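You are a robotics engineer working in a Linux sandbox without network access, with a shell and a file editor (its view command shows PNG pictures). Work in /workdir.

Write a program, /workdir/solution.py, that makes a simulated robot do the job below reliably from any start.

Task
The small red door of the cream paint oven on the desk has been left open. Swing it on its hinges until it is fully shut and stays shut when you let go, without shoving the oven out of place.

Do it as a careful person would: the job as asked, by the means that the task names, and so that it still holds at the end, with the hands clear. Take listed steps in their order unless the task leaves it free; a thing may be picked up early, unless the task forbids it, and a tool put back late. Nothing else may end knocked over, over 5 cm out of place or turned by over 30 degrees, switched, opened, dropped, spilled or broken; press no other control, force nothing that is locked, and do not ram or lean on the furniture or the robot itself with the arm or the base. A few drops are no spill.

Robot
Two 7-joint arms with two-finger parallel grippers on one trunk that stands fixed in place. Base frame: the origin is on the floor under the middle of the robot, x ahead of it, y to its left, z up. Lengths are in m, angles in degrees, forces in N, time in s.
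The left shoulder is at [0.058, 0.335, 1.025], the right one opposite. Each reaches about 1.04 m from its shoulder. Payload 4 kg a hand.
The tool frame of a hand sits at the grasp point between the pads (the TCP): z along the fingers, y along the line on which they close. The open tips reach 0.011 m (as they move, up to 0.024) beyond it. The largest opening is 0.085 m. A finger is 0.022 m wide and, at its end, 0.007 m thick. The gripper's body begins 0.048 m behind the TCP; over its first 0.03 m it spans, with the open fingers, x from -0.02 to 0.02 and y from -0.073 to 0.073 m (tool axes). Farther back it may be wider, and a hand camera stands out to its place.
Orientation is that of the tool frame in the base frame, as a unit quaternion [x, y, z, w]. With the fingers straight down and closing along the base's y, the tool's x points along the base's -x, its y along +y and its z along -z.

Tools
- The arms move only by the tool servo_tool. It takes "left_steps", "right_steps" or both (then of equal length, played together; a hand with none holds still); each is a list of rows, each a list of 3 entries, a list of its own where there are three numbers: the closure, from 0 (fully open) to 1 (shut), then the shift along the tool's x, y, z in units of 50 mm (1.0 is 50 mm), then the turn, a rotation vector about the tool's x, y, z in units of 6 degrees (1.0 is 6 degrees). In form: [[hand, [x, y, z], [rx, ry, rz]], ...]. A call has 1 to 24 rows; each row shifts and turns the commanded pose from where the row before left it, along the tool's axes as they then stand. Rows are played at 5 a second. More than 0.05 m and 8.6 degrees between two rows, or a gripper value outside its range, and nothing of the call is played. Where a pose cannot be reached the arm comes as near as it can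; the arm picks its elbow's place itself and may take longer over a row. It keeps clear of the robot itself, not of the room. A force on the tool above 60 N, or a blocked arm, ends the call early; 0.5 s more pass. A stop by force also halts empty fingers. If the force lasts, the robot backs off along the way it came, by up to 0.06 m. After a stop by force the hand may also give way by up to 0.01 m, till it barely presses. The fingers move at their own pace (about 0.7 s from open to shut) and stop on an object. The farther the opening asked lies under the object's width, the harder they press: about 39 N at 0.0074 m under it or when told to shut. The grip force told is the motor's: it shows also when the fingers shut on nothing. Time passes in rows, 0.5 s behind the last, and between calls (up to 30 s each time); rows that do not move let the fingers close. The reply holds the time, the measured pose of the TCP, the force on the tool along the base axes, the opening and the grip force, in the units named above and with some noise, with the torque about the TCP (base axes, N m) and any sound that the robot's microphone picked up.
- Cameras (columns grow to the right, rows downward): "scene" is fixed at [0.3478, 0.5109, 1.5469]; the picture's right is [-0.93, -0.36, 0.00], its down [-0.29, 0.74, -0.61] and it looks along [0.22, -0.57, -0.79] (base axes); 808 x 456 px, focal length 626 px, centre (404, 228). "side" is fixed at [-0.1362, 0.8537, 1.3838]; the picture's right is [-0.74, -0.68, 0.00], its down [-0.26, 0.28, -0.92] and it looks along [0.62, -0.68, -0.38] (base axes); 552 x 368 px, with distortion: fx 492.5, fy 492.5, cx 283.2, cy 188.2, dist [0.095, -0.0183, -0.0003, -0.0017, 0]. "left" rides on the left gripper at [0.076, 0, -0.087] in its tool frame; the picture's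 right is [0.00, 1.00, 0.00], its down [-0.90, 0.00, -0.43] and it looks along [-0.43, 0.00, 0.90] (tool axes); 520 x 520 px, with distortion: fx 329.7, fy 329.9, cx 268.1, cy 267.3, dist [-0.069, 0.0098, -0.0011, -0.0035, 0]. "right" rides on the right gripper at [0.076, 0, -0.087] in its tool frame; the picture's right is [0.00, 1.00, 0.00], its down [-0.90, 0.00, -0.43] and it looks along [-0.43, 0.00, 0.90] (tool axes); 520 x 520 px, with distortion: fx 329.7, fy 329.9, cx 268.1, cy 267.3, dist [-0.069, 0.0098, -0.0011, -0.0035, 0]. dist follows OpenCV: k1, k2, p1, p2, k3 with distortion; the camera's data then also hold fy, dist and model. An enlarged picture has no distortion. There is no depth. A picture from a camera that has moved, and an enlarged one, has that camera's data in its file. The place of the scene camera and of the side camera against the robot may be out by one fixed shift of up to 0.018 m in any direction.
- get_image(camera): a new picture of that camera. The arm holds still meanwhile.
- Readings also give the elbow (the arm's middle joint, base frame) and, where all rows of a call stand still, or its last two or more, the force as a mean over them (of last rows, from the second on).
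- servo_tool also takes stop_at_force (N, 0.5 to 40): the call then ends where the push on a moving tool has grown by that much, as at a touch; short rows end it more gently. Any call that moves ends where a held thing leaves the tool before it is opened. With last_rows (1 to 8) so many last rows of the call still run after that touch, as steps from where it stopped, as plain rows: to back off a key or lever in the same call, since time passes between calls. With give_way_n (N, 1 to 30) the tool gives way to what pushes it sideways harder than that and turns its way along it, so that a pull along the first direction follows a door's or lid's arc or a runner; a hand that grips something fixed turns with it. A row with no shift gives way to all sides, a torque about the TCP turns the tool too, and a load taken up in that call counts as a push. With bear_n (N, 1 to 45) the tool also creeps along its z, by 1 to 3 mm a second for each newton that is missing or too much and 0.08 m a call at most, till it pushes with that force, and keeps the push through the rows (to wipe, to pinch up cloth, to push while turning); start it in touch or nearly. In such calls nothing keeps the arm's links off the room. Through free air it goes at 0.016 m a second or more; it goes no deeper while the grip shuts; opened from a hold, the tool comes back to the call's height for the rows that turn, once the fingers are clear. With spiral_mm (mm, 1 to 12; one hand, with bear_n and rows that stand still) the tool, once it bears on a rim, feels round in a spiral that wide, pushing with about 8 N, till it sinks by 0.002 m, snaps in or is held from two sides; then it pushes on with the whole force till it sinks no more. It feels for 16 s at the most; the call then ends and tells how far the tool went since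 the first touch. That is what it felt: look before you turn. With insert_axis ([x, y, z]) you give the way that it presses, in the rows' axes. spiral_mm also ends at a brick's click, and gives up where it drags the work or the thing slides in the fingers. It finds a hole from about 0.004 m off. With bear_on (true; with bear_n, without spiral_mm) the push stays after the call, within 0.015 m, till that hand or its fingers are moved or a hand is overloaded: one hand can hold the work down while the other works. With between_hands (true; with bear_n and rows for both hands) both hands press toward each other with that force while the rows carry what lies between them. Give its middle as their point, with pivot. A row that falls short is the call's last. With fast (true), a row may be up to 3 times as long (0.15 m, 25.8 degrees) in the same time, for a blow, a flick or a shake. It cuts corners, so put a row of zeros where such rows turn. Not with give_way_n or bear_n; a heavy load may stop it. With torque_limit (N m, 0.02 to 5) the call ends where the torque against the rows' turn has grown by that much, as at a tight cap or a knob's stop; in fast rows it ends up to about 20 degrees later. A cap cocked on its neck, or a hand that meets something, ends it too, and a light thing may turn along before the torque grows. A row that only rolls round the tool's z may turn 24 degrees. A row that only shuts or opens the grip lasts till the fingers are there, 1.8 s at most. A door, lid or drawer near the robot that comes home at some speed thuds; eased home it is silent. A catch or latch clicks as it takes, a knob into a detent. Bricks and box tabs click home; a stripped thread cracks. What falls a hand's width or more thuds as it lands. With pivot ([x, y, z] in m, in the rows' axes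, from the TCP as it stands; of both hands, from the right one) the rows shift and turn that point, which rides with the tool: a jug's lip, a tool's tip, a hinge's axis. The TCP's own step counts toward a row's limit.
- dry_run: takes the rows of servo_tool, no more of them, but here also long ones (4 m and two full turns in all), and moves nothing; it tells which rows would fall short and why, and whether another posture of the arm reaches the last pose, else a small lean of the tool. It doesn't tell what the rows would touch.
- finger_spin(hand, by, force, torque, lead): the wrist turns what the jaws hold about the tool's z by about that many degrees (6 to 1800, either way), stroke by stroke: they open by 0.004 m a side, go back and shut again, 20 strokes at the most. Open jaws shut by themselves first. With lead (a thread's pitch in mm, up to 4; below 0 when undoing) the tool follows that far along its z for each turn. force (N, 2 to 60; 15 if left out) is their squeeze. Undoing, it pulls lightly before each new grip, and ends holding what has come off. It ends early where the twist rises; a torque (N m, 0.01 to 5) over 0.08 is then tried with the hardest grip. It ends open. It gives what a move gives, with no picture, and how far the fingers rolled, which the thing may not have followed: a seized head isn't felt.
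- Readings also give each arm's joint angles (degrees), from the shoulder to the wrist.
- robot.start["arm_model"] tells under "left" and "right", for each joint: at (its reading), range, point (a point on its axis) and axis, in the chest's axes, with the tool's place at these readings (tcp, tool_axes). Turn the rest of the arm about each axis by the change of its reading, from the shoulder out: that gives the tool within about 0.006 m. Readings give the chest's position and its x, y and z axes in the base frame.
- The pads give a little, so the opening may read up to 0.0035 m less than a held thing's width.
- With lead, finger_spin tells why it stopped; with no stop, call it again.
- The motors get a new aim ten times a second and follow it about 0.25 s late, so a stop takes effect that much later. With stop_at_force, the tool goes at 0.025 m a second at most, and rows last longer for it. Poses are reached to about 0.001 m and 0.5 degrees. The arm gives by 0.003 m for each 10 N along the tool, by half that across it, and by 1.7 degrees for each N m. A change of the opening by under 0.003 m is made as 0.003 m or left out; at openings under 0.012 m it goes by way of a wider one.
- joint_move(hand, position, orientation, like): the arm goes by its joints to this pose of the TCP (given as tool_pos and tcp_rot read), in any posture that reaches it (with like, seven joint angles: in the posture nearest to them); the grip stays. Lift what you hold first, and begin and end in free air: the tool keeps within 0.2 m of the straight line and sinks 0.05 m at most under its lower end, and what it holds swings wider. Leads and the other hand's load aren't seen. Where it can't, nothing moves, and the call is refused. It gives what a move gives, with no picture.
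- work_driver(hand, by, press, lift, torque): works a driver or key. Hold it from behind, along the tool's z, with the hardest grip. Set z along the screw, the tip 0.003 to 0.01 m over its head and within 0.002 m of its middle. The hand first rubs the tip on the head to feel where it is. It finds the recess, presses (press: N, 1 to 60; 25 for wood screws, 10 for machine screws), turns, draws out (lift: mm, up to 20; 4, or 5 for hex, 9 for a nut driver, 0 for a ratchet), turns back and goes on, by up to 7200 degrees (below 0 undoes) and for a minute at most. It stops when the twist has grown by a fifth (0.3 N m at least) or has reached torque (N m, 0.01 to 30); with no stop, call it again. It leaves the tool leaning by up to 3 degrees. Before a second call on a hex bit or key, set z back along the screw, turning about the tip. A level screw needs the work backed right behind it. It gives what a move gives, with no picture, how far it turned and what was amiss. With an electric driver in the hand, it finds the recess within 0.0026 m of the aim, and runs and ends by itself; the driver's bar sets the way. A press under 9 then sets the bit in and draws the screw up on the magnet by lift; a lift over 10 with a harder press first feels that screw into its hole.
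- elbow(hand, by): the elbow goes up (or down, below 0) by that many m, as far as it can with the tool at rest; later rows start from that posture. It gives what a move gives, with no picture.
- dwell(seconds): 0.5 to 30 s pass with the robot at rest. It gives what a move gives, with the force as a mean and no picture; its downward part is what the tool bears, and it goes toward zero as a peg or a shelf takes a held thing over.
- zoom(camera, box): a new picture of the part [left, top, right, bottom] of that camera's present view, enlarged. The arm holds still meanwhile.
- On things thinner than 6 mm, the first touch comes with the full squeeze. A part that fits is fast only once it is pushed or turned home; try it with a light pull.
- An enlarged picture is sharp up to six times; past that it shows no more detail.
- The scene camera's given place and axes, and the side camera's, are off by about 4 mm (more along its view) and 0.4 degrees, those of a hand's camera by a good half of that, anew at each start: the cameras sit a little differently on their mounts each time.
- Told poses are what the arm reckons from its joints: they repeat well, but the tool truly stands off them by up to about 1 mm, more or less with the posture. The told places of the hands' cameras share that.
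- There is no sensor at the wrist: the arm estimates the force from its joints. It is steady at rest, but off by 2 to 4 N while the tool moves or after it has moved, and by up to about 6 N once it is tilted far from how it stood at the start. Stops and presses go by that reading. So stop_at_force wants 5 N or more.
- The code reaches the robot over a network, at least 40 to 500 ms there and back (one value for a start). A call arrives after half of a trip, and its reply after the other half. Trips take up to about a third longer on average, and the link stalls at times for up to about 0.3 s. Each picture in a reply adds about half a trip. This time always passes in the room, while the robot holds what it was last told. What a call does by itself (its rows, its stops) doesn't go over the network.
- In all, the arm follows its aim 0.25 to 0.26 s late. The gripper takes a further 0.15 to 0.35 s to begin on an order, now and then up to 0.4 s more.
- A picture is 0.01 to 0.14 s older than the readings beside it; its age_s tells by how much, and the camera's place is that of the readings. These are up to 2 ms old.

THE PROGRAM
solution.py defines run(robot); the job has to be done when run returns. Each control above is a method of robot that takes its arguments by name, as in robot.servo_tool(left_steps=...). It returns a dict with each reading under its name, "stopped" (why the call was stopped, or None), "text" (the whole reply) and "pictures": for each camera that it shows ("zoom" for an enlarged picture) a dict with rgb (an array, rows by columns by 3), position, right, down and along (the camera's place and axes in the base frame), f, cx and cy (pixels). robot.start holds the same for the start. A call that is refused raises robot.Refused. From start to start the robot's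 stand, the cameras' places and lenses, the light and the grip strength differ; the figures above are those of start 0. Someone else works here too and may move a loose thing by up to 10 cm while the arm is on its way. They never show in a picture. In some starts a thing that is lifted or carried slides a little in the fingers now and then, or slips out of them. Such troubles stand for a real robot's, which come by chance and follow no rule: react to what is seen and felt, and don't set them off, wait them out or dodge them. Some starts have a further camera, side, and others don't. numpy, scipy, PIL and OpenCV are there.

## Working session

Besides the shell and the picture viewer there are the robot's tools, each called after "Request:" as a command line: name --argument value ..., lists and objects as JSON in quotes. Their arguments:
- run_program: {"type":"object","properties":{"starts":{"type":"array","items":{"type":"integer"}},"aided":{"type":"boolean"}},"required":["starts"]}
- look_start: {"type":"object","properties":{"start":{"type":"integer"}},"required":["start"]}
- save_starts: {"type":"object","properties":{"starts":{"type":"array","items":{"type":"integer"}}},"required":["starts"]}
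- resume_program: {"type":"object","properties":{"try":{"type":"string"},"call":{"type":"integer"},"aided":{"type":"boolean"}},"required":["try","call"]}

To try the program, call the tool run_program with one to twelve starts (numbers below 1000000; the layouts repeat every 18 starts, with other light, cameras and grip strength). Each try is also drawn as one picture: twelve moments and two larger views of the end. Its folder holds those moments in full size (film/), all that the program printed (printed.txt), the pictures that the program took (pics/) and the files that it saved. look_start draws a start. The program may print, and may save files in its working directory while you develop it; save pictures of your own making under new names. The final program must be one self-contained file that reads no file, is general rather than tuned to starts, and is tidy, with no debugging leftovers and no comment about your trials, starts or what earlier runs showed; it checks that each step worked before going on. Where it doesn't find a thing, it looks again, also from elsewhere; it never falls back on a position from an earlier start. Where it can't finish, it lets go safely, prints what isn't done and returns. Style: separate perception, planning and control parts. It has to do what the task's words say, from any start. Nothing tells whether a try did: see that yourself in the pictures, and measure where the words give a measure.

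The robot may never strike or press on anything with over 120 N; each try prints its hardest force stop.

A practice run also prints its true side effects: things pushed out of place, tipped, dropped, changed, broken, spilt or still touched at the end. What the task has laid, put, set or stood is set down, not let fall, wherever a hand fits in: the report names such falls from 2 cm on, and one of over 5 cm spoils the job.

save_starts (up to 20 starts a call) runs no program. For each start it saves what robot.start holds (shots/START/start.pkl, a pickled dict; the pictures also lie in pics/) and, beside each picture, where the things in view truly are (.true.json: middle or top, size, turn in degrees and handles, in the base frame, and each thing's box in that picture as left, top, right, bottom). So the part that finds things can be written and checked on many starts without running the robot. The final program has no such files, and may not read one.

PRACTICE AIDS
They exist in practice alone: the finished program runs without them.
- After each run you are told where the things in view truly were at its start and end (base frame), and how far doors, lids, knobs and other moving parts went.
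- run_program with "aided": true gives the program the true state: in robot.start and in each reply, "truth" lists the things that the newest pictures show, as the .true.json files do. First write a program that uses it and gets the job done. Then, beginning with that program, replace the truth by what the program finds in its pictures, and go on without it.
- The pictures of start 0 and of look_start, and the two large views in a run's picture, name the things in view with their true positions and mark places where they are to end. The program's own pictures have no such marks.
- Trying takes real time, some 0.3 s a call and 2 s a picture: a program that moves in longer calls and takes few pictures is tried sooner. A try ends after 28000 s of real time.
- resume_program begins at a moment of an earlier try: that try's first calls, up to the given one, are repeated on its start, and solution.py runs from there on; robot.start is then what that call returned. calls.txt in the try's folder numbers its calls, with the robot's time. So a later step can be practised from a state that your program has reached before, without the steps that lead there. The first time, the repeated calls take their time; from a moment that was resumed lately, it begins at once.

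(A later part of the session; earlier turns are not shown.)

```bash
cd /workdir && cat -n solution.py && ls runs dev
```

```text
     1	"""Shut the red door of the paint oven.
     2	
     3	The door is found by its colour, and a box model of door and housing is fitted
     4	to pictures of a hand's camera. Closed fingertips then push the door's top rail
     5	round the hinge till it is felt to stop, the hand withdraws, and new pictures
     6	tell whether the door is shut.
     7	
     8	Lengths are in m, angles in degrees, forces in N.
     9	"""
    10	from dataclasses import dataclass
    11	
    12	import cv2
    13	import numpy as np
    14	from scipy.ndimage import map_coordinates
    15	from scipy.optimize import least_squares, minimize
    16	from scipy.spatial.distance import cdist
    17	from scipy.spatial.transform import Rotation
    18	
    19	UP = np.array([0.0, 0.0, 1.0])
    20	HANDS = ("left", "right")
    21	
    22	# The oven's parts as boxes (low corner, high corner). The origin is on the hinge,
    23	# half way up the door; x runs from it along the part, y into the oven, z up.
    24	DOOR = np.array([[0.001, -0.005, -0.062], [0.251, 0.005, 0.062]])
    25	HOUSING = np.array([[-0.002, 0.007, -0.079], [0.317, 0.190, 0.080]])
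    26	MOUTH = np.array([[0.008, 0.007, -0.057], [0.247, 0.007, 0.057]])
    27	WIDEST_OPENING = 120.0
    28	
    29	# The hand, in the tool frame.
    30	CAMERA_PLACE = np.array([0.076, 0.0, -0.087])
    31	CAMERA_TILT = 25.5
    32	FINGERTIP = np.array([[x, y, 0.024] for x in (-0.011, 0.011) for y in (-0.007, 0.007)])
    33	OPEN, CLOSED = 0.0, 1.0
    34	
    35	
    36	class Trouble(Exception):
    37	    """A step did not work out; the message says how."""
    38	
    39	
    40	@dataclass(frozen=True)
    41	class Pose:
    42	    """A place and axes (the columns of a matrix) in the base frame."""
    43	    position: np.ndarray
    44	    axes: np.ndarray
    45	
    46	    def to_base(self, points):
    47	        return points @ self.axes.T + self.position
    48	
    49	    def to_local(self, points):
    50	        return (points - self.position) @ self.axes
    51	
    52	    def shifted(self, by):
    53	        return Pose(self.position + by, self.axes)
    54	
    55	    def turn_to(self, other):
    56	        """The rotation vector, about this pose's axes, that leads to the other."""
    57	        return Rotation.from_matrix(self.axes.T @ other.axes).as_rotvec(degrees=True)
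    58	
    59	
    60	def upright_axes(heading):
    61	    return Rotation.from_euler("z", heading, degrees=True).as_matrix()
    62	
    63	
    64	def bearing(vector):
    65	    return np.degrees(np.arctan2(vector[1], vector[0]))
    66	
    67	
    68	def wrapped(angle):
    69	    return (angle + 180.0) % 360.0 - 180.0
    70	
    71	
    72	@dataclass(frozen=True)
    73	class Oven:
    74	    """Where the oven stands, which way its front runs and how far its door is open."""
    75	    hinge: np.ndarray
    76	    heading: float
    77	    opening: float
    78	
    79	    @property
    80	    def housing(self):
    81	        return Pose(self.hinge, upright_axes(self.heading))
    82	
    83	    @property
    84	    def door(self):
    85	        return self.door_at(self.opening)
    86	
    87	    @property
    88	    def door_middle(self):
    89	        return self.door.to_base(DOOR.mean(0))
    90	
    91	    def door_at(self, opening):
    92	        return Pose(self.hinge, upright_axes(self.heading - opening))
    93	
    94	
    95	# ---------------------------------------------------------------- perception
    96	
    97	class View:
    98	    """An undistorted picture with its camera and the colour maps used below."""
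    99	
   100	    def __init__(self, picture, tool=None):
   101	        """Give the tool's pose for a hand's camera, so that its fingers are left out."""
   102	        self.camera = Pose(np.asarray(picture["position"], float),
   103	                           np.column_stack([picture[k] for k in ("right", "down", "along")]))
   104	        self.focal = np.array([picture["f"], picture.get("fy", picture["f"])])
   105	        self.centre = np.array([picture["cx"], picture["cy"]])
   106	        rgb = np.ascontiguousarray(picture["rgb"])
   107	        if picture.get("dist") is not None:
   108	            matrix = np.diag([*self.focal, 1.0])
   109	            matrix[:2, 2] = self.centre
   110	            rgb = cv2.undistort(rgb, matrix, np.asarray(picture["dist"], float))
   111	        self.size = np.array(rgb.shape[1::-1])
   112	        self.last_clear_row = self.size[1]
   113	        if tool is not None:
   114	            self.last_clear_row = self.project(tool.to_base(FINGERTIP))[0][:, 1].min() - 4
   115	
   116	        r, g, b = np.moveaxis(cv2.GaussianBlur(rgb.astype(np.float32), (0, 0), 0.9), 2, 0)
   117	        hue = np.degrees(np.arctan2(np.sqrt(3) * (g - b), 2 * r - g - b))
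   118	        red = (hue > -25) & (hue < 12) & (r - np.maximum(g, b) > 0.3 * (r + 8))
   119	        _, labels, stats, _ = cv2.connectedComponentsWithStats(red.astype(np.uint8))
   120	        red &= stats[labels, cv2.CC_STAT_AREA] >= 40
   121	        self.pixels_to_red = cv2.distanceTransform((~red).astype(np.uint8), cv2.DIST_L2, 5)
   122	        red_pixels = np.argwhere(red)[:, ::-1]
   123	        self.red_pixels = red_pixels[::len(red_pixels) // 50 + 1]
   124	        self.pale = ((b > 60) & (b > 0.55 * r) & (b < 1.2 * r)).astype(np.float32)
   125	        # Linear in the colours, so that blur does not shift an edge.
   126	        self.redness = r - 2 * g + b
   127	        self.paleness = b
   128	
   129	    def project(self, points):
   130	        """Pixels and depths of points of the base frame."""
   131	        local = self.camera.to_local(points)
   132	        depth = local[..., 2]
   133	        return local[..., :2] / np.maximum(depth, 1e-3)[..., None] * self.focal + self.centre, depth
   134	
   135	    def frames(self, points):
   136	        pixels, depth = self.project(points)
   137	        return (depth > 0.03) & np.all((pixels > 3) & (pixels < self.size - 4), axis=-1)
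   138	
   139	    def shows(self, points):
   140	        """Which points are in the picture and clear of the camera's own fingers."""
   141	        return self.frames(points) & (self.project(points)[0][..., 1] < self.last_clear_row)
   142	
   143	    def on_red(self, points, tolerance):
   144	        """1 for points seen on red, fading to 0 for those farther from it than the tolerance."""
   145	        pixels, depth = self.project(points)
   146	        gap = sample(self.pixels_to_red, pixels) * depth / self.focal[0]
   147	        return np.exp(-np.minimum(np.abs(gap) / tolerance, 10) ** 2) * self.frames(points)
   148	
   149	    def red_within(self, points, tolerance):
   150	        """The share of the picture's red that lies within the outline of a set of points."""
   151	        if len(self.red_pixels) == 0:
   152	            return np.zeros(points.shape[:-2])
   153	        directions = np.array([[1.0, 0.707, 0.0, -0.707], [0.0, 0.707, 1.0, 0.707]])
   154	        pixels, depth = self.project(points)
   155	        spans, red = pixels @ directions, self.red_pixels @ directions
   156	        outside = np.maximum(spans.min(-2, keepdims=True) - red, red - spans.max(-2, keepdims=True)).max(-1)
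   157	        gap = outside.clip(0) * np.abs(depth).mean(-1, keepdims=True) / self.focal[0]
   158	        return np.exp(-np.minimum(gap / (tolerance + 0.008), 10) ** 2).mean(-1)
   159	
   160	
   161	def sample(image, pixels):
   162	    return map_coordinates(image, [pixels[..., 1], pixels[..., 0]], order=1, mode="nearest")
   163	
   164	
   165	def door_frame_points():
   166	    """Points round the door's red frame, from its middle."""
   167	    x, _, z = (DOOR[1] - DOOR[0]) / 2 - 0.008
   168	    rails = [[u, 0, h] for u in np.linspace(-x, x, 9) for h in (-z, z)]
   169	    stiles = [[u, 0, h] for u in (-x, x) for h in (-z / 3, z / 3)]
   170	    return np.array(rails + stiles)
   171	
   172	
   173	def find_door(views):
   174	    """The upright frame that lies on red in two views or more, or None.
   175	
   176	    Its origin is the door's middle; which end has the hinge is left open.
   177	    """
   178	    frame = door_frame_points()
   179	    places = np.mgrid[0.1:1.2:0.02, -0.9:0.9:0.02, 0.4:1.4:0.02].reshape(3, -1).T
   180	    votes = sum(view.on_red(places, 0.06) for view in views)
   181	    best = np.argsort(-votes)[:2500]
   182	    places = places[best[votes[best] > 1.0]]
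   183	    if len(places) == 0:
   184	        return None
   185	
   186	    def cover(points, tolerance):
   187	        return np.array([view.on_red(points, tolerance).mean(-1) * view.red_within(points, tolerance)
   188	                         for view in views])
   189	
   190	    def pose_of(values):
   191	        return Pose(values[:3] / 100, upright_axes(values[3]))
   192	
   193	    def refined(values):
   194	        for tolerance in (0.02, 0.008):
   195	            values = minimize(lambda v: -cover(pose_of(v).to_base(frame), tolerance).sum(), values,
   196	                              method="Nelder-Mead",
   197	                              options={"initial_simplex": values + np.vstack([np.zeros(4), np.diag([1, 1, 1, 4])]),
   198	                                       "xatol": 0.05, "fatol": 1e-3}).x
   199	        return pose_of(values)
   200	
   201	    seeds = []
   202	    for heading in range(0, 180, 12):
   203	        scores = cover(places[:, None] + frame @ upright_axes(heading).T, 0.025).sum(0)
   204	        seeds.append((scores.max(), np.append(100 * places[scores.argmax()], heading)))
   205	    seeds.sort(key=lambda seed: -seed[0])
   206	    door = max((refined(values) for _, values in seeds[:3]),
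   207	               key=lambda pose: cover(pose.to_base(frame), 0.008).sum())
   208	    return door if (cover(door.to_base(frame), 0.02) > 0.4).sum() >= 2 else None
   209	
   210	
   211	def box_edges(box):
   212	    """Each edge of a box: its two ends and its two faces, as (axis, side)."""
   213	    for along in range(3):
   214	        a, b = (along + 1) % 3, (along + 2) % 3
   215	        for i in (0, 1):
   216	            for j in (0, 1):
   217	                ends = box.copy()
   218	                ends[:, a], ends[:, b] = box[i, a], box[j, b]
   219	                yield ends, ((a, i), (b, j))
   220	
   221	
   222	def faces_eye(box, face, eye):
   223	    axis, side = face
   224	    return eye[axis] > box[1, axis] if side else eye[axis] < box[0, axis]
   225	
   226	
   227	def outline(box, eye):
   228	    """The edges of a box's silhouette, each with a point on its inner side."""
   229	    return [(ends, box.mean(0)) for ends, faces in box_edges(box)
   230	            if faces_eye(box, faces[0], eye) != faces_eye(box, faces[1], eye)]
   231	
   232	
   233	def housing_edges(eye):
   234	    """The housing's edges that show in a picture, each with a point on its paler side."""
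   235	    edges = outline(HOUSING, eye)
   236	    front, top = (1, 0), (2, 1)
   237	    if faces_eye(HOUSING, front, eye + [0, 0.03, 0]):
   238	        edges += [(ends, 2 * ends.mean(0) - MOUTH.mean(0)) for ends, faces in box_edges(MOUTH)
   239	                  if front in faces]
   240	        edges += [(ends, ends.mean(0) + [0, 0.05, 0]) for ends, faces in box_edges(HOUSING)
   241	                  if set(faces) == {front, top}]
   242	    return edges
   243	
   244	
   245	def hidden_by(box, pose, eye, points):
   246	    """Which points lie behind a box as seen from the eye."""
   247	    origin = pose.to_local(eye)
   248	    rays = pose.to_local(points) - origin
   249	    rays[np.abs(rays) < 1e-9] = 1e-9
   250	    crossings = (box[:, None] - origin) / rays
   251	    enters, leaves = crossings.min(0).max(1), crossings.max(0).min(1)
   252	    return (enters < leaves) & (enters < 1) & (leaves > 0)
   253	
   254	
   255	@dataclass
   256	class EdgeMatch:
   257	    """Points on the edges of one part, and where one picture shows those edges."""
   258	    view: View
   259	    part: str
   260	    points: np.ndarray
   261	    normals: np.ndarray
   262	    targets: np.ndarray
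   263	    contrast: np.ndarray
   264	
   265	    @property
   266	    def found(self):
   267	        return self.contrast > 10
   268	
   269	    def misses(self, oven):
   270	        """How many pixels each point lies off its edge."""
   271	        pixels, _ = self.view.project(getattr(oven, self.part).to_base(self.points))
   272	        return ((pixels - self.targets) * self.normals).sum(1)
   273	
   274	    def fitting(self, oven):
   275	        return self.found & (np.abs(self.misses(oven)) < 2.0)
   276	
   277	
   278	def match_edges(view, oven, part, reach, occlusion=True):
   279	    """Search up to `reach` pixels across the edges of the "door" or the "housing"."""
   280	    pose, eye = getattr(oven, part), view.camera.position
   281	    if part == "door":
   282	        edges, image = outline(DOOR, pose.to_local(eye)), view.redness
   283	        blocker = HOUSING, oven.housing
   284	    else:
   285	        edges, image = housing_edges(pose.to_local(eye)), view.paleness
   286	        blocker = DOOR + [[-0.003], [0.003]], oven.door
   287	    points, normals = [], []
   288	    for ends, bright_side in edges:
   289	        count = max(int(np.linalg.norm(ends[1] - ends[0]) / 0.006), 1)
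   290	        points.append(np.linspace(ends[0], ends[1], count + 2)[1:-1])
   291	        first, last, bright = view.project(pose.to_base(np.vstack([ends, bright_side])))[0]
   292	        normal = np.array([first[1] - last[1], last[0] - first[0]])
   293	        normal *= np.sign(normal @ (bright - first)) / max(np.linalg.norm(normal), 1e-9)
   294	        normals.append(np.tile(normal, (count, 1)))
   295	    points, normals = np.vstack(points), np.vstack(normals)
   296	    keep = view.shows(pose.to_base(points))
   297	    if occlusion:
   298	        keep &= ~hidden_by(*blocker, eye, pose.to_base(points))
   299	    points, normals = points[keep], normals[keep]
   300	
   301	    offsets = np.arange(-reach, reach + 0.1, 0.25)
   302	    across = view.project(pose.to_base(points))[0][:, None] + offsets[:, None] * normals[:, None]
   303	    steps = sample(image, across + 1.5 * normals[:, None]) - sample(image, across - 1.5 * normals[:, None])
   304	    best = np.arange(len(points)), steps.argmax(1)
   305	    return EdgeMatch(view, part, points, normals, across[best], steps[best])
   306	
   307	
   308	def fit_edges(views, oven, parts, reaches):
   309	    """Move the oven's model till the edges of these parts lie on those in the pictures."""
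   310	    def oven_of(values):
   311	        return Oven(values[:3] / 1000, values[3], values[4])
   312	
   313	    for reach in reaches:
   314	        matches = [match_edges(view, oven, part, reach, occlusion=len(parts) > 1)
   315	                   for view in views for part in parts]
   316	        before = np.array([*(1000 * oven.hinge), oven.heading, oven.opening])
< truncated lines 318-386 >
...  385	        self.tool = Pose(chest.to_base(np.array(model["tcp"])), chest.axes @ np.array(model["tool_axes"]).T)
   386	        self.shoulder = self.points[1]
   387	
   388	    def forward(self, joints):
   389	        """The tool's pose and the places of the joints."""
   390	        turns = Rotation.from_rotvec(self.axes * (joints - self.rest)[:, None], degrees=True).as_matrix()
   391	        moved, places = Pose(np.zeros(3), np.eye(3)), []
   392	        for turn, point in zip(turns, self.points):
   393	            places.append(moved.to_base(point))
   394	            moved = Pose(moved.to_base(point - turn @ point), moved.axes @ turn)
   395	        return Pose(moved.to_base(self.tool.position), moved.axes @ self.tool.axes), places
   396	
   397	    def middle_line(self, joints):
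   398	        tool, places = self.forward(joints)
   399	        corners = [places[1], places[3], places[5], tool.position]
   400	        return np.vstack([np.linspace(a, b, 12) for a, b in zip(corners, corners[1:])])
   401	
   402	    def solve(self, pose, seed):
   403	        """Joint angles near the easy posture that give the pose, or None."""
   404	        def residuals(joints):
   405	            tool, _ = self.forward(joints)
   406	            return np.concatenate([1000 * (tool.position - pose.position), 5 * tool.turn_to(pose),
   407	                                   0.02 * (joints - EASY_POSTURE)])
   408	
   409	        result = least_squares(residuals, seed, bounds=self.limits, ftol=1e-4, max_nfev=200)
   410	        return result.x if np.linalg.norm(result.fun[:6]) < 2.0 else None
   411	
   412	    def entry_posture(self, poses, other_arm):
   413	        """The posture at the first pose, if all are in reach and clear of the other arm's middle line."""
   414	        postures = [EASY_POSTURE]
   415	        for pose in poses:
   416	            joints = self.solve(pose, postures[-1])
   417	            if joints is None or cdist(self.middle_line(joints), other_arm).min() < ARM_CLEARANCE:
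   418	                return None
   419	            postures.append(joints)
   420	        return postures[1]
   421	
   422	
   423	def tool_axes(heading, dip):
   424	    """Fingers along a heading and dipped below level, with the camera on their upper side."""
   425	    level = np.array([[0.0, 0.0, 1.0], [0.0, -1.0, 0.0], [1.0, 0.0, 0.0]])
   426	    return Rotation.from_euler("yz", [dip, heading], degrees=True).as_matrix() @ level
   427	
   428	
   429	def viewing_pose(target, heading, dip, distance):
   430	    """The pose from which the hand's camera sees the target well above the fingers."""
   431	    camera = target - distance * tool_axes(heading, dip)[:, 2]
   432	    axes = tool_axes(heading, dip - CAMERA_TILT + 12.0)
   433	    return Pose(camera - axes @ CAMERA_PLACE, axes)
   434	
   435	
   436	def plan_views(arm, other_arm, target, distance):
   437	    """Two (pose, posture) pairs that look down on the target from either side."""
   438	    ahead = bearing(target - arm.shoulder)
   439	    stations = []
   440	    for sides in ((-25, -18, -10), (25, 18, 10, 3)):
   441	        for side in sides:
   442	            pose = viewing_pose(target, ahead + side, 67.0, distance)
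   443	            posture = arm.entry_posture([pose], other_arm)
   444	            if posture is not None:
   445	                stations.append((pose, posture))
   446	                break
   447	        else:
   448	            raise Trouble("the arm cannot get to a place from which to look at the door")
   449	    return stations
   450	
   451	
   452	def pushing_pose(arm, oven, opening, follow, gap=0.0):
   453	    """The pose that puts the closed fingertips on the door's rail, or a gap before it.
   454	
   455	    The fingers dip less the farther the arm reaches, which keeps the wrist bent,
   456	    and turn by the share `follow` from the arm's direction toward the door's normal.
   457	    """
   458	    door = oven.door_at(opening)
   459	    point, inward = door.to_base(PUSH_POINT), door.axes[:, 1]
   460	    reach = point - arm.shoulder
   461	    heading = bearing(reach) + follow * wrapped(bearing(inward) - bearing(reach))
   462	    axes = tool_axes(heading, np.interp(np.linalg.norm(reach[:2]), [0.55, 0.85], [76.0, 55.0]))
   463	    corners = FINGERTIP @ axes.T
   464	    lead = ((corners - corners.mean(0)) @ inward).max()
   465	    return Pose(point - corners.mean(0) - (lead + gap) * inward, axes)
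   466	
   467	
   468	@dataclass
   469	class PushPlan:
   470	    hover: Pose
   471	    posture: np.ndarray
   472	    lowered: Pose
   473	    swing: list
   474	    ease: list
   475	
   476	
   477	def plan_push(arm, other_arm, oven):
   478	    """The way down before the door, round the hinge and onto the stop."""
   479	    first = max(oven.opening + 2.0, EASE_ANGLE)
   480	    openings = np.linspace(first, EASE_ANGLE, int(np.ceil((first - EASE_ANGLE) / 3.0)) + 1)
   481	    for follow in (0.45, 0.3, 0.15):
   482	        lowered = pushing_pose(arm, oven, oven.opening, follow, STAND_OFF)
   483	        hover = lowered.shifted(HOVER_HEIGHT * UP)
   484	        swing = [pushing_pose(arm, oven, opening, follow) for opening in openings]
   485	        ease = [pushing_pose(arm, oven, opening, follow) for opening in (0.0, -EASE_ANGLE)]
   486	        posture = arm.entry_posture([hover, lowered] + swing[::4] + ease, other_arm)
   487	        if posture is not None:
   488	            return PushPlan(hover, posture, lowered, swing, ease)
   489	    raise Trouble("the arm cannot follow the door's swing")
   490	
   491	
   492	def opening_at_fingers(oven, tool):
   493	    """The door's opening if it lies against the fingertips."""
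   494	    corners = oven.housing.to_local(tool.to_base(FINGERTIP))
   495	    radii = np.hypot(corners[:, 0], corners[:, 1])
   496	    return np.degrees(np.arctan2(-corners[:, 1], corners[:, 0]) + np.arcsin(PUSH_POINT[1] / radii)).min()
   497	
   498	
   499	# ------------------------------------------------------------------- control
   500	
   501	GUARD_FORCE = 10.0        # ends a move that meets something
   502	SEAT_FORCE = 8.0          # tells that the door is on its stop
   503	MAX_ROWS = 24
   504	
   505	
   506	class Rig:
   507	    """Moves the arms, checks that they arrive, and takes pictures."""
   508	
   509	    def __init__(self, robot):
   510	        self.robot = robot
   511	        self.reading = robot.start
   512	        self.cameras = list(robot.start["pictures"])
   513	        self.arms = {hand: ArmModel(robot.start, hand) for hand in HANDS}
   514	
   515	    def pose(self, hand):
   516	        return Pose(np.array(self.reading[f"{hand}_tool_pos"]),
   517	                    Rotation.from_quat(self.reading[f"{hand}_tcp_rot"]).as_matrix())
   518	
   519	    def other_arm(self, hand):
   520	        other = HANDS[1 - HANDS.index(hand)]
   521	        return self.arms[other].middle_line(np.array(self.reading[f"{other}_joint angles"]))
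   522	
   523	    def view_of(self, camera, picture):
   524	        return View(picture, self.pose(camera) if camera in HANDS else None)
   525	
   526	    def look(self, camera):
   527	        return self.view_of(camera, self.robot.get_image(camera=camera)["pictures"][camera])
   528	
   529	    def is_at(self, hand, pose, tolerance):
   530	        now = self.pose(hand)
   531	        return np.linalg.norm(now.position - pose.position) < tolerance and np.linalg.norm(now.turn_to(pose)) < 5.0
   532	
   533	    def set_grip(self, hand, closure):
   534	        self.reading = self.robot.servo_tool(**{f"{hand}_steps": [[closure, [0, 0, 0], [0, 0, 0]]]})
   535	
   536	    def travel(self, hand, pose, posture):
   537	        """Go through free air to a pose, in a given posture."""
   538	        self.reading = self.robot.joint_move(hand=hand, position=pose.position.tolist(), like=posture.tolist(),
   539	                                             orientation=Rotation.from_matrix(pose.axes).as_quat().tolist())
   540	        if self.reading["stopped"] or not self.is_at(hand, pose, 0.01):
   541	            raise Trouble("the arm did not get to where it was sent")
   542	
   543	    def follow(self, hand, poses, closure, step, stop_force=None):
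   544	        """Pass through the poses in rows of at most `step`; False if the move was stopped."""
   545	        rows, now = [], self.pose(hand)
   546	        for pose in poses:
   547	            shift, turn = pose.position - now.position, now.turn_to(pose)
   548	            count = int(max(np.linalg.norm(shift) / step, np.linalg.norm(turn) / 4.0)) + 1
   549	            for done in np.arange(count) / count:
   550	                axes = now.axes @ Rotation.from_rotvec(done * turn, degrees=True).as_matrix()
   551	                rows.append([closure, (shift @ axes / count / 0.05).tolist(), (turn / count / 6.0).tolist()])
   552	            now = pose
   553	        options = {} if stop_force is None else {"stop_at_force": stop_force}
   554	        for first in range(0, len(rows), MAX_ROWS):
   555	            self.reading = self.robot.servo_tool(**{f"{hand}_steps": rows[first:first + MAX_ROWS]}, **options)
   556	            if self.reading["stopped"]:
   557	                return False
   558	        return True
   559	
   560	    def guarded_move(self, hand, poses, closure, what):
   561	        if not self.follow(hand, poses, closure, 0.012, GUARD_FORCE):
   562	            raise Trouble(f"the hand met resistance while {what}")
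   563	        if not self.is_at(hand, poses[-1], 0.006):
   564	            raise Trouble(f"the arm fell short while {what}")
   565	
   566	    def rise_to(self, hand, height, closure):
   567	        pose = self.pose(hand)
   568	        if pose.position[2] < height - 0.01:
   569	            self.guarded_move(hand, [pose.shifted((height - pose.position[2]) * UP)], closure, "rising")
   570	
   571	
   572	def withdraw(rig, hand, oven):
   573	    """Back off the door, then rise above the oven."""
   574	    tool = rig.pose(hand)
   575	    away = tool.shifted(-STAND_OFF * oven.door_at(opening_at_fingers(oven, tool)).axes[:, 1])
   576	    rig.follow(hand, [away, away.shifted(HOVER_HEIGHT * UP)], CLOSED, 0.012)
   577	
   578	
   579	def push_door(rig, hand, oven):
   580	    """Swing the door onto its stop and let go. Returns whether the stop was felt in its place."""
   581	    plan = plan_push(rig.arms[hand], rig.other_arm(hand), oven)
   582	    rig.travel(hand, plan.hover, plan.posture)
   583	    rig.set_grip(hand, CLOSED)
   584	    if not shows_door(rig.look(hand), oven, 10):
   585	        raise Trouble("the door is no longer where it was measured")
   586	    try:
   587	        rig.guarded_move(hand, [plan.lowered], CLOSED, "going down before the door")
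   588	        rig.guarded_move(hand, plan.swing, CLOSED, "swinging the door")
   589	        stopped = not rig.follow(hand, plan.ease, CLOSED, 0.0015, SEAT_FORCE)
   590	        print("DBG felt", stopped, opening_at_fingers(oven, rig.pose(hand)), rig.reading[hand + "_wrist_force"], rig.reading["stopped"])
   591	        return stopped and abs(opening_at_fingers(oven, rig.pose(hand))) < 2.0
   592	    finally:
   593	        withdraw(rig, hand, oven)
   594	
   595	
   596	# ------------------------------------------------------------------- the job
   597	
   598	ROUNDS = 5
   599	SHUT_WITHIN = 1.0         # the largest measured opening that counts as shut
   600	
   601	
   602	def search_door(rig, views):
   603	    """The door's middle; if these views do not show it, look again, also from higher up."""
   604	    door = find_door(views) if views else None
   605	    for hand in (None, *HANDS, *HANDS):
   606	        if door is not None:
   607	            break
   608	        earlier = []
   609	        if hand is not None:
   610	            earlier = [rig.look(hand)]
   611	            pose = rig.pose(hand)
   612	            homeward = -pose.position * [1, 1, 0] / np.linalg.norm(pose.position[:2])
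   613	            rig.follow(hand, [pose.shifted(0.07 * UP + 0.06 * homeward)], OPEN, 0.012, GUARD_FORCE)
   614	        door = find_door(earlier + [rig.look(camera) for camera in rig.cameras])
   615	    if door is None:
   616	        raise Trouble("no red door is to be seen")
   617	    return door.position
   618	
   619	
   620	def measure_oven(rig, hand, target, distance):
   621	    """Look at the door from two places above it and fit the oven's model."""
   622	    rig.rise_to(hand, target[2] + 0.18, OPEN)
   623	    rig.set_grip(hand, OPEN)
   624	    views = []
   625	    for pose, posture in plan_views(rig.arms[hand], rig.other_arm(hand), target, distance):
   626	        rig.travel(hand, pose, posture)
   627	        views.append(rig.look(hand))
   628	    oven = fit_oven(views)
   629	    print("DBG oven", oven, rig.reading["time_s"], rig.reading[hand + "_joint angles"])
   630	    if oven is None:
   631	        raise Trouble("the oven was not made out in the close pictures")
   632	    return oven
   633	
   634	
   635	def run(robot):
   636	    rig = Rig(robot)
   637	    views = [rig.view_of(camera, picture) for camera, picture in robot.start["pictures"].items()]
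   638	    target = hand = pushed = None
   639	    seated, problem = False, "it was not reached"
   640	    for attempt in range(ROUNDS):
   641	        try:
   642	            if target is None:
   643	                target, views = search_door(rig, views), []
   644	            hand = hand or min(HANDS, key=lambda h: np.linalg.norm(target - rig.arms[h].shoulder))
   645	            oven = measure_oven(rig, hand, target, 0.42 + 0.03 * (attempt // 2))
   646	            if pushed is not None and np.linalg.norm(oven.hinge - pushed.hinge) > 0.015:
   647	                print("The oven no longer stands where it did before the push.")
   648	            last = attempt == ROUNDS - 1
   649	            if oven.opening < SHUT_WITHIN and (seated or last):
   650	                print(f"The door is shut (measured opening {max(oven.opening, 0.0):.1f} degrees), the hand is clear.")
   651	                return
   652	            problem = f"it stands {oven.opening:.0f} degrees open"
   653	            if not last:
   654	                pushed, seated = oven, False
   655	                seated = push_door(rig, hand, oven)
   656	                target = Oven(oven.hinge, oven.heading, 0.0).door_middle
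   657	        except (Trouble, robot.Refused) as trouble:
   658	            problem, target, views = str(trouble), None, []
   659	            print(f"Trouble: {problem}.")
   660	    print(f"Not done: the oven's door was not seen to be shut; {problem}.")
dev:
c.png
col.py
data.py
exp2.py
kin.py
m0.png
m1.png
m2.png
m3.png
m4.png
ov.py
t_coarse.py
t_fine0.py

runs:
002_start0
003_start0
004_start11
007_start0
007_start1
007_start11
007_start2
007_start3
007_start9
```

```bash
cd /workdir && sed -n 315,388p solution.py; ls runs/007_start0 runs/007_start0/*; cat runs/007_start0/calls.txt; cat runs/007_start0/printed.txt
```

```text
                   for view in views for part in parts]
        before = np.array([*(1000 * oven.hinge), oven.heading, oven.opening])

        def residuals(values):
            misses = [match.misses(oven_of(values))[match.found] for match in matches]
            return np.concatenate(misses + [0.02 * (values - before)])

        oven = oven_of(least_squares(residuals, before, loss="cauchy", f_scale=max(reach / 4, 1.0)).x)
    return oven


def pale_top(views, oven):
    """The share of the housing's top that looks pale."""
    low, high = HOUSING
    grid = np.mgrid[low[0] + 0.02:high[0] - 0.02:10j, low[1] + 0.02:high[1] - 0.02:6j, high[2]:high[2]:1j]
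    points = oven.housing.to_base(grid.reshape(3, -1).T)
    seen = np.concatenate([sample(view.pale, view.project(points[view.shows(points)])[0]) for view in views])
    return seen.mean() if len(seen) >= 10 else 0.0


def housing_score(views, oven):
    contrast = np.concatenate([match_edges(view, oven, "housing", 2).contrast for view in views])
    return (np.clip(contrast, 0, 30) - 6).sum() * pale_top(views, oven)


def fit_oven(views):
    """The oven as these close views show it, or None if its model does not fit them."""
    door = find_door(views)
    if door is None:
        return None
    candidates = []
    for heading in bearing(door.axes[:, 0]) + np.array([0.0, 180.0]):
        hinge = door.position - upright_axes(heading) @ DOOR.mean(0)
        slab = fit_edges(views, Oven(hinge, heading, 0.0), ["door"], (10, 6, 3))
        candidates += [Oven(slab.hinge, wrapped(slab.heading - slab.opening + opening), opening)
                       for opening in np.arange(-2.0, WIDEST_OPENING, 1.0)]
    oven = max(candidates, key=lambda candidate: housing_score(views, candidate))
    oven = fit_edges(views, oven, ["door", "housing"], (5, 4, 3, 3))
    housing_points = sum(match_edges(view, oven, "housing", 3).fitting(oven).sum() for view in views)
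    fits = all(shows_door(view, oven, 3) for view in views)
    return oven if fits and housing_points >= 60 and pale_top(views, oven) > 0.7 else None


def shows_door(view, oven, reach):
    """Whether the picture has the door's outline within `reach` pixels of the model's."""
    found = match_edges(view, oven, "door", reach).found
    return len(found) >= 20 and found.mean() > 0.6


# ------------------------------------------------------------------ planning

PUSH_POINT = np.array([0.195, DOOR[0, 1], 0.042])   # on the top rail, beside the handle
STAND_OFF = 0.04          # gap to the door while the fingers go down and up
HOVER_HEIGHT = 0.12       # over the push point, clear of the housing
EASE_ANGLE = 4.0          # the door is eased home from this far before its stop to as far past it
EASY_POSTURE = np.array([0.0, 20.0, 0.0, 80.0, 0.0, 60.0, 0.0])
JOINT_MARGIN = 6.0
ARM_CLEARANCE = 0.15      # between the middle lines of the two arms


class ArmModel:
    """The kinematics of one arm."""

    def __init__(self, start, hand):
        model = start["arm_model"][hand]
        chest = Pose(np.array(start["chest position"]), np.array(start["chest axes"]).T)
        self.rest = np.array(model["at"])
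        self.limits = np.array(model["range"]).T + [[JOINT_MARGIN], [-JOINT_MARGIN]]
        self.points = chest.to_base(np.array(model["point"]))
        self.axes = np.array(model["axis"]) @ chest.axes.T
        self.tool = Pose(chest.to_base(np.array(model["tcp"])), chest.axes @ np.array(model["tool_axes"]).T)
        self.shoulder = self.points[1]

    def forward(self, joints):
runs/007_start0/calls.txt
runs/007_start0/film.png
runs/007_start0/printed.txt
runs/007_start0/solution.py

runs/007_start0:
calls.txt
film
film.png
pics
printed.txt
solution.py

runs/007_start0/film:
00_0s.png
01_7s.png
02_16s.png
03_23s.png
04_30s.png
05_40s.png
06_40s.png
07_47s.png
08_53s.png
09_59s.png
10_66s.png
11_67s.png

runs/007_start0/pics:
000_left.json
000_left.png
000_right.json
000_right.png
000_scene.json
000_scene.png
000_side.json
000_side.png
004_left.json
004_left.png
007_left.json
007_left.png
011_left.json
011_left.png
024_left.json
024_left.png
027_left.json
027_left.png
1 2.5 s servo_tool
2 7.5 s joint_move
3 7.7 s get_image
4 16.0 s joint_move
5 16.2 s get_image
6 22.5 s joint_move
7 24.4 s servo_tool
8 24.6 s get_image
9 30.3 s servo_tool
10 40.4 s servo_tool
11 43.4 s servo_tool
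12 47.3 s servo_tool
13 51.0 s servo_tool
14 52.7 s servo_tool
15 58.6 s joint_move
16 58.8 s get_image
17 66.0 s joint_move
18 66.4 s get_image
DBG oven Oven(hinge=array([0.65404467, 0.31211465, 0.82485843]), heading=np.float64(-44.8202141395022), opening=np.float64(80.38357193190805)) 16.0 [9.1, -6.7, -34.5, 113.1, 31.9, 54.5, -70.0]
DBG felt True -0.5863873312044452 [-1.1, -3.3, 0.8] stopped in row 16 (left hand): the force on the tool changed by as much as was asked; the commanded pose now lies on the row's line, as far along as the tool got
DBG oven Oven(hinge=array([0.65435118, 0.31291935, 0.82066751]), heading=np.float64(-45.00665672659529), opening=np.float64(-0.22237187752446047)) 66.0 [32.5, 12.9, 2.3, 93.5, 32.4, 51.3, -61.5]
The door is shut (measured opening 0.0 degrees), the hand is clear.
```

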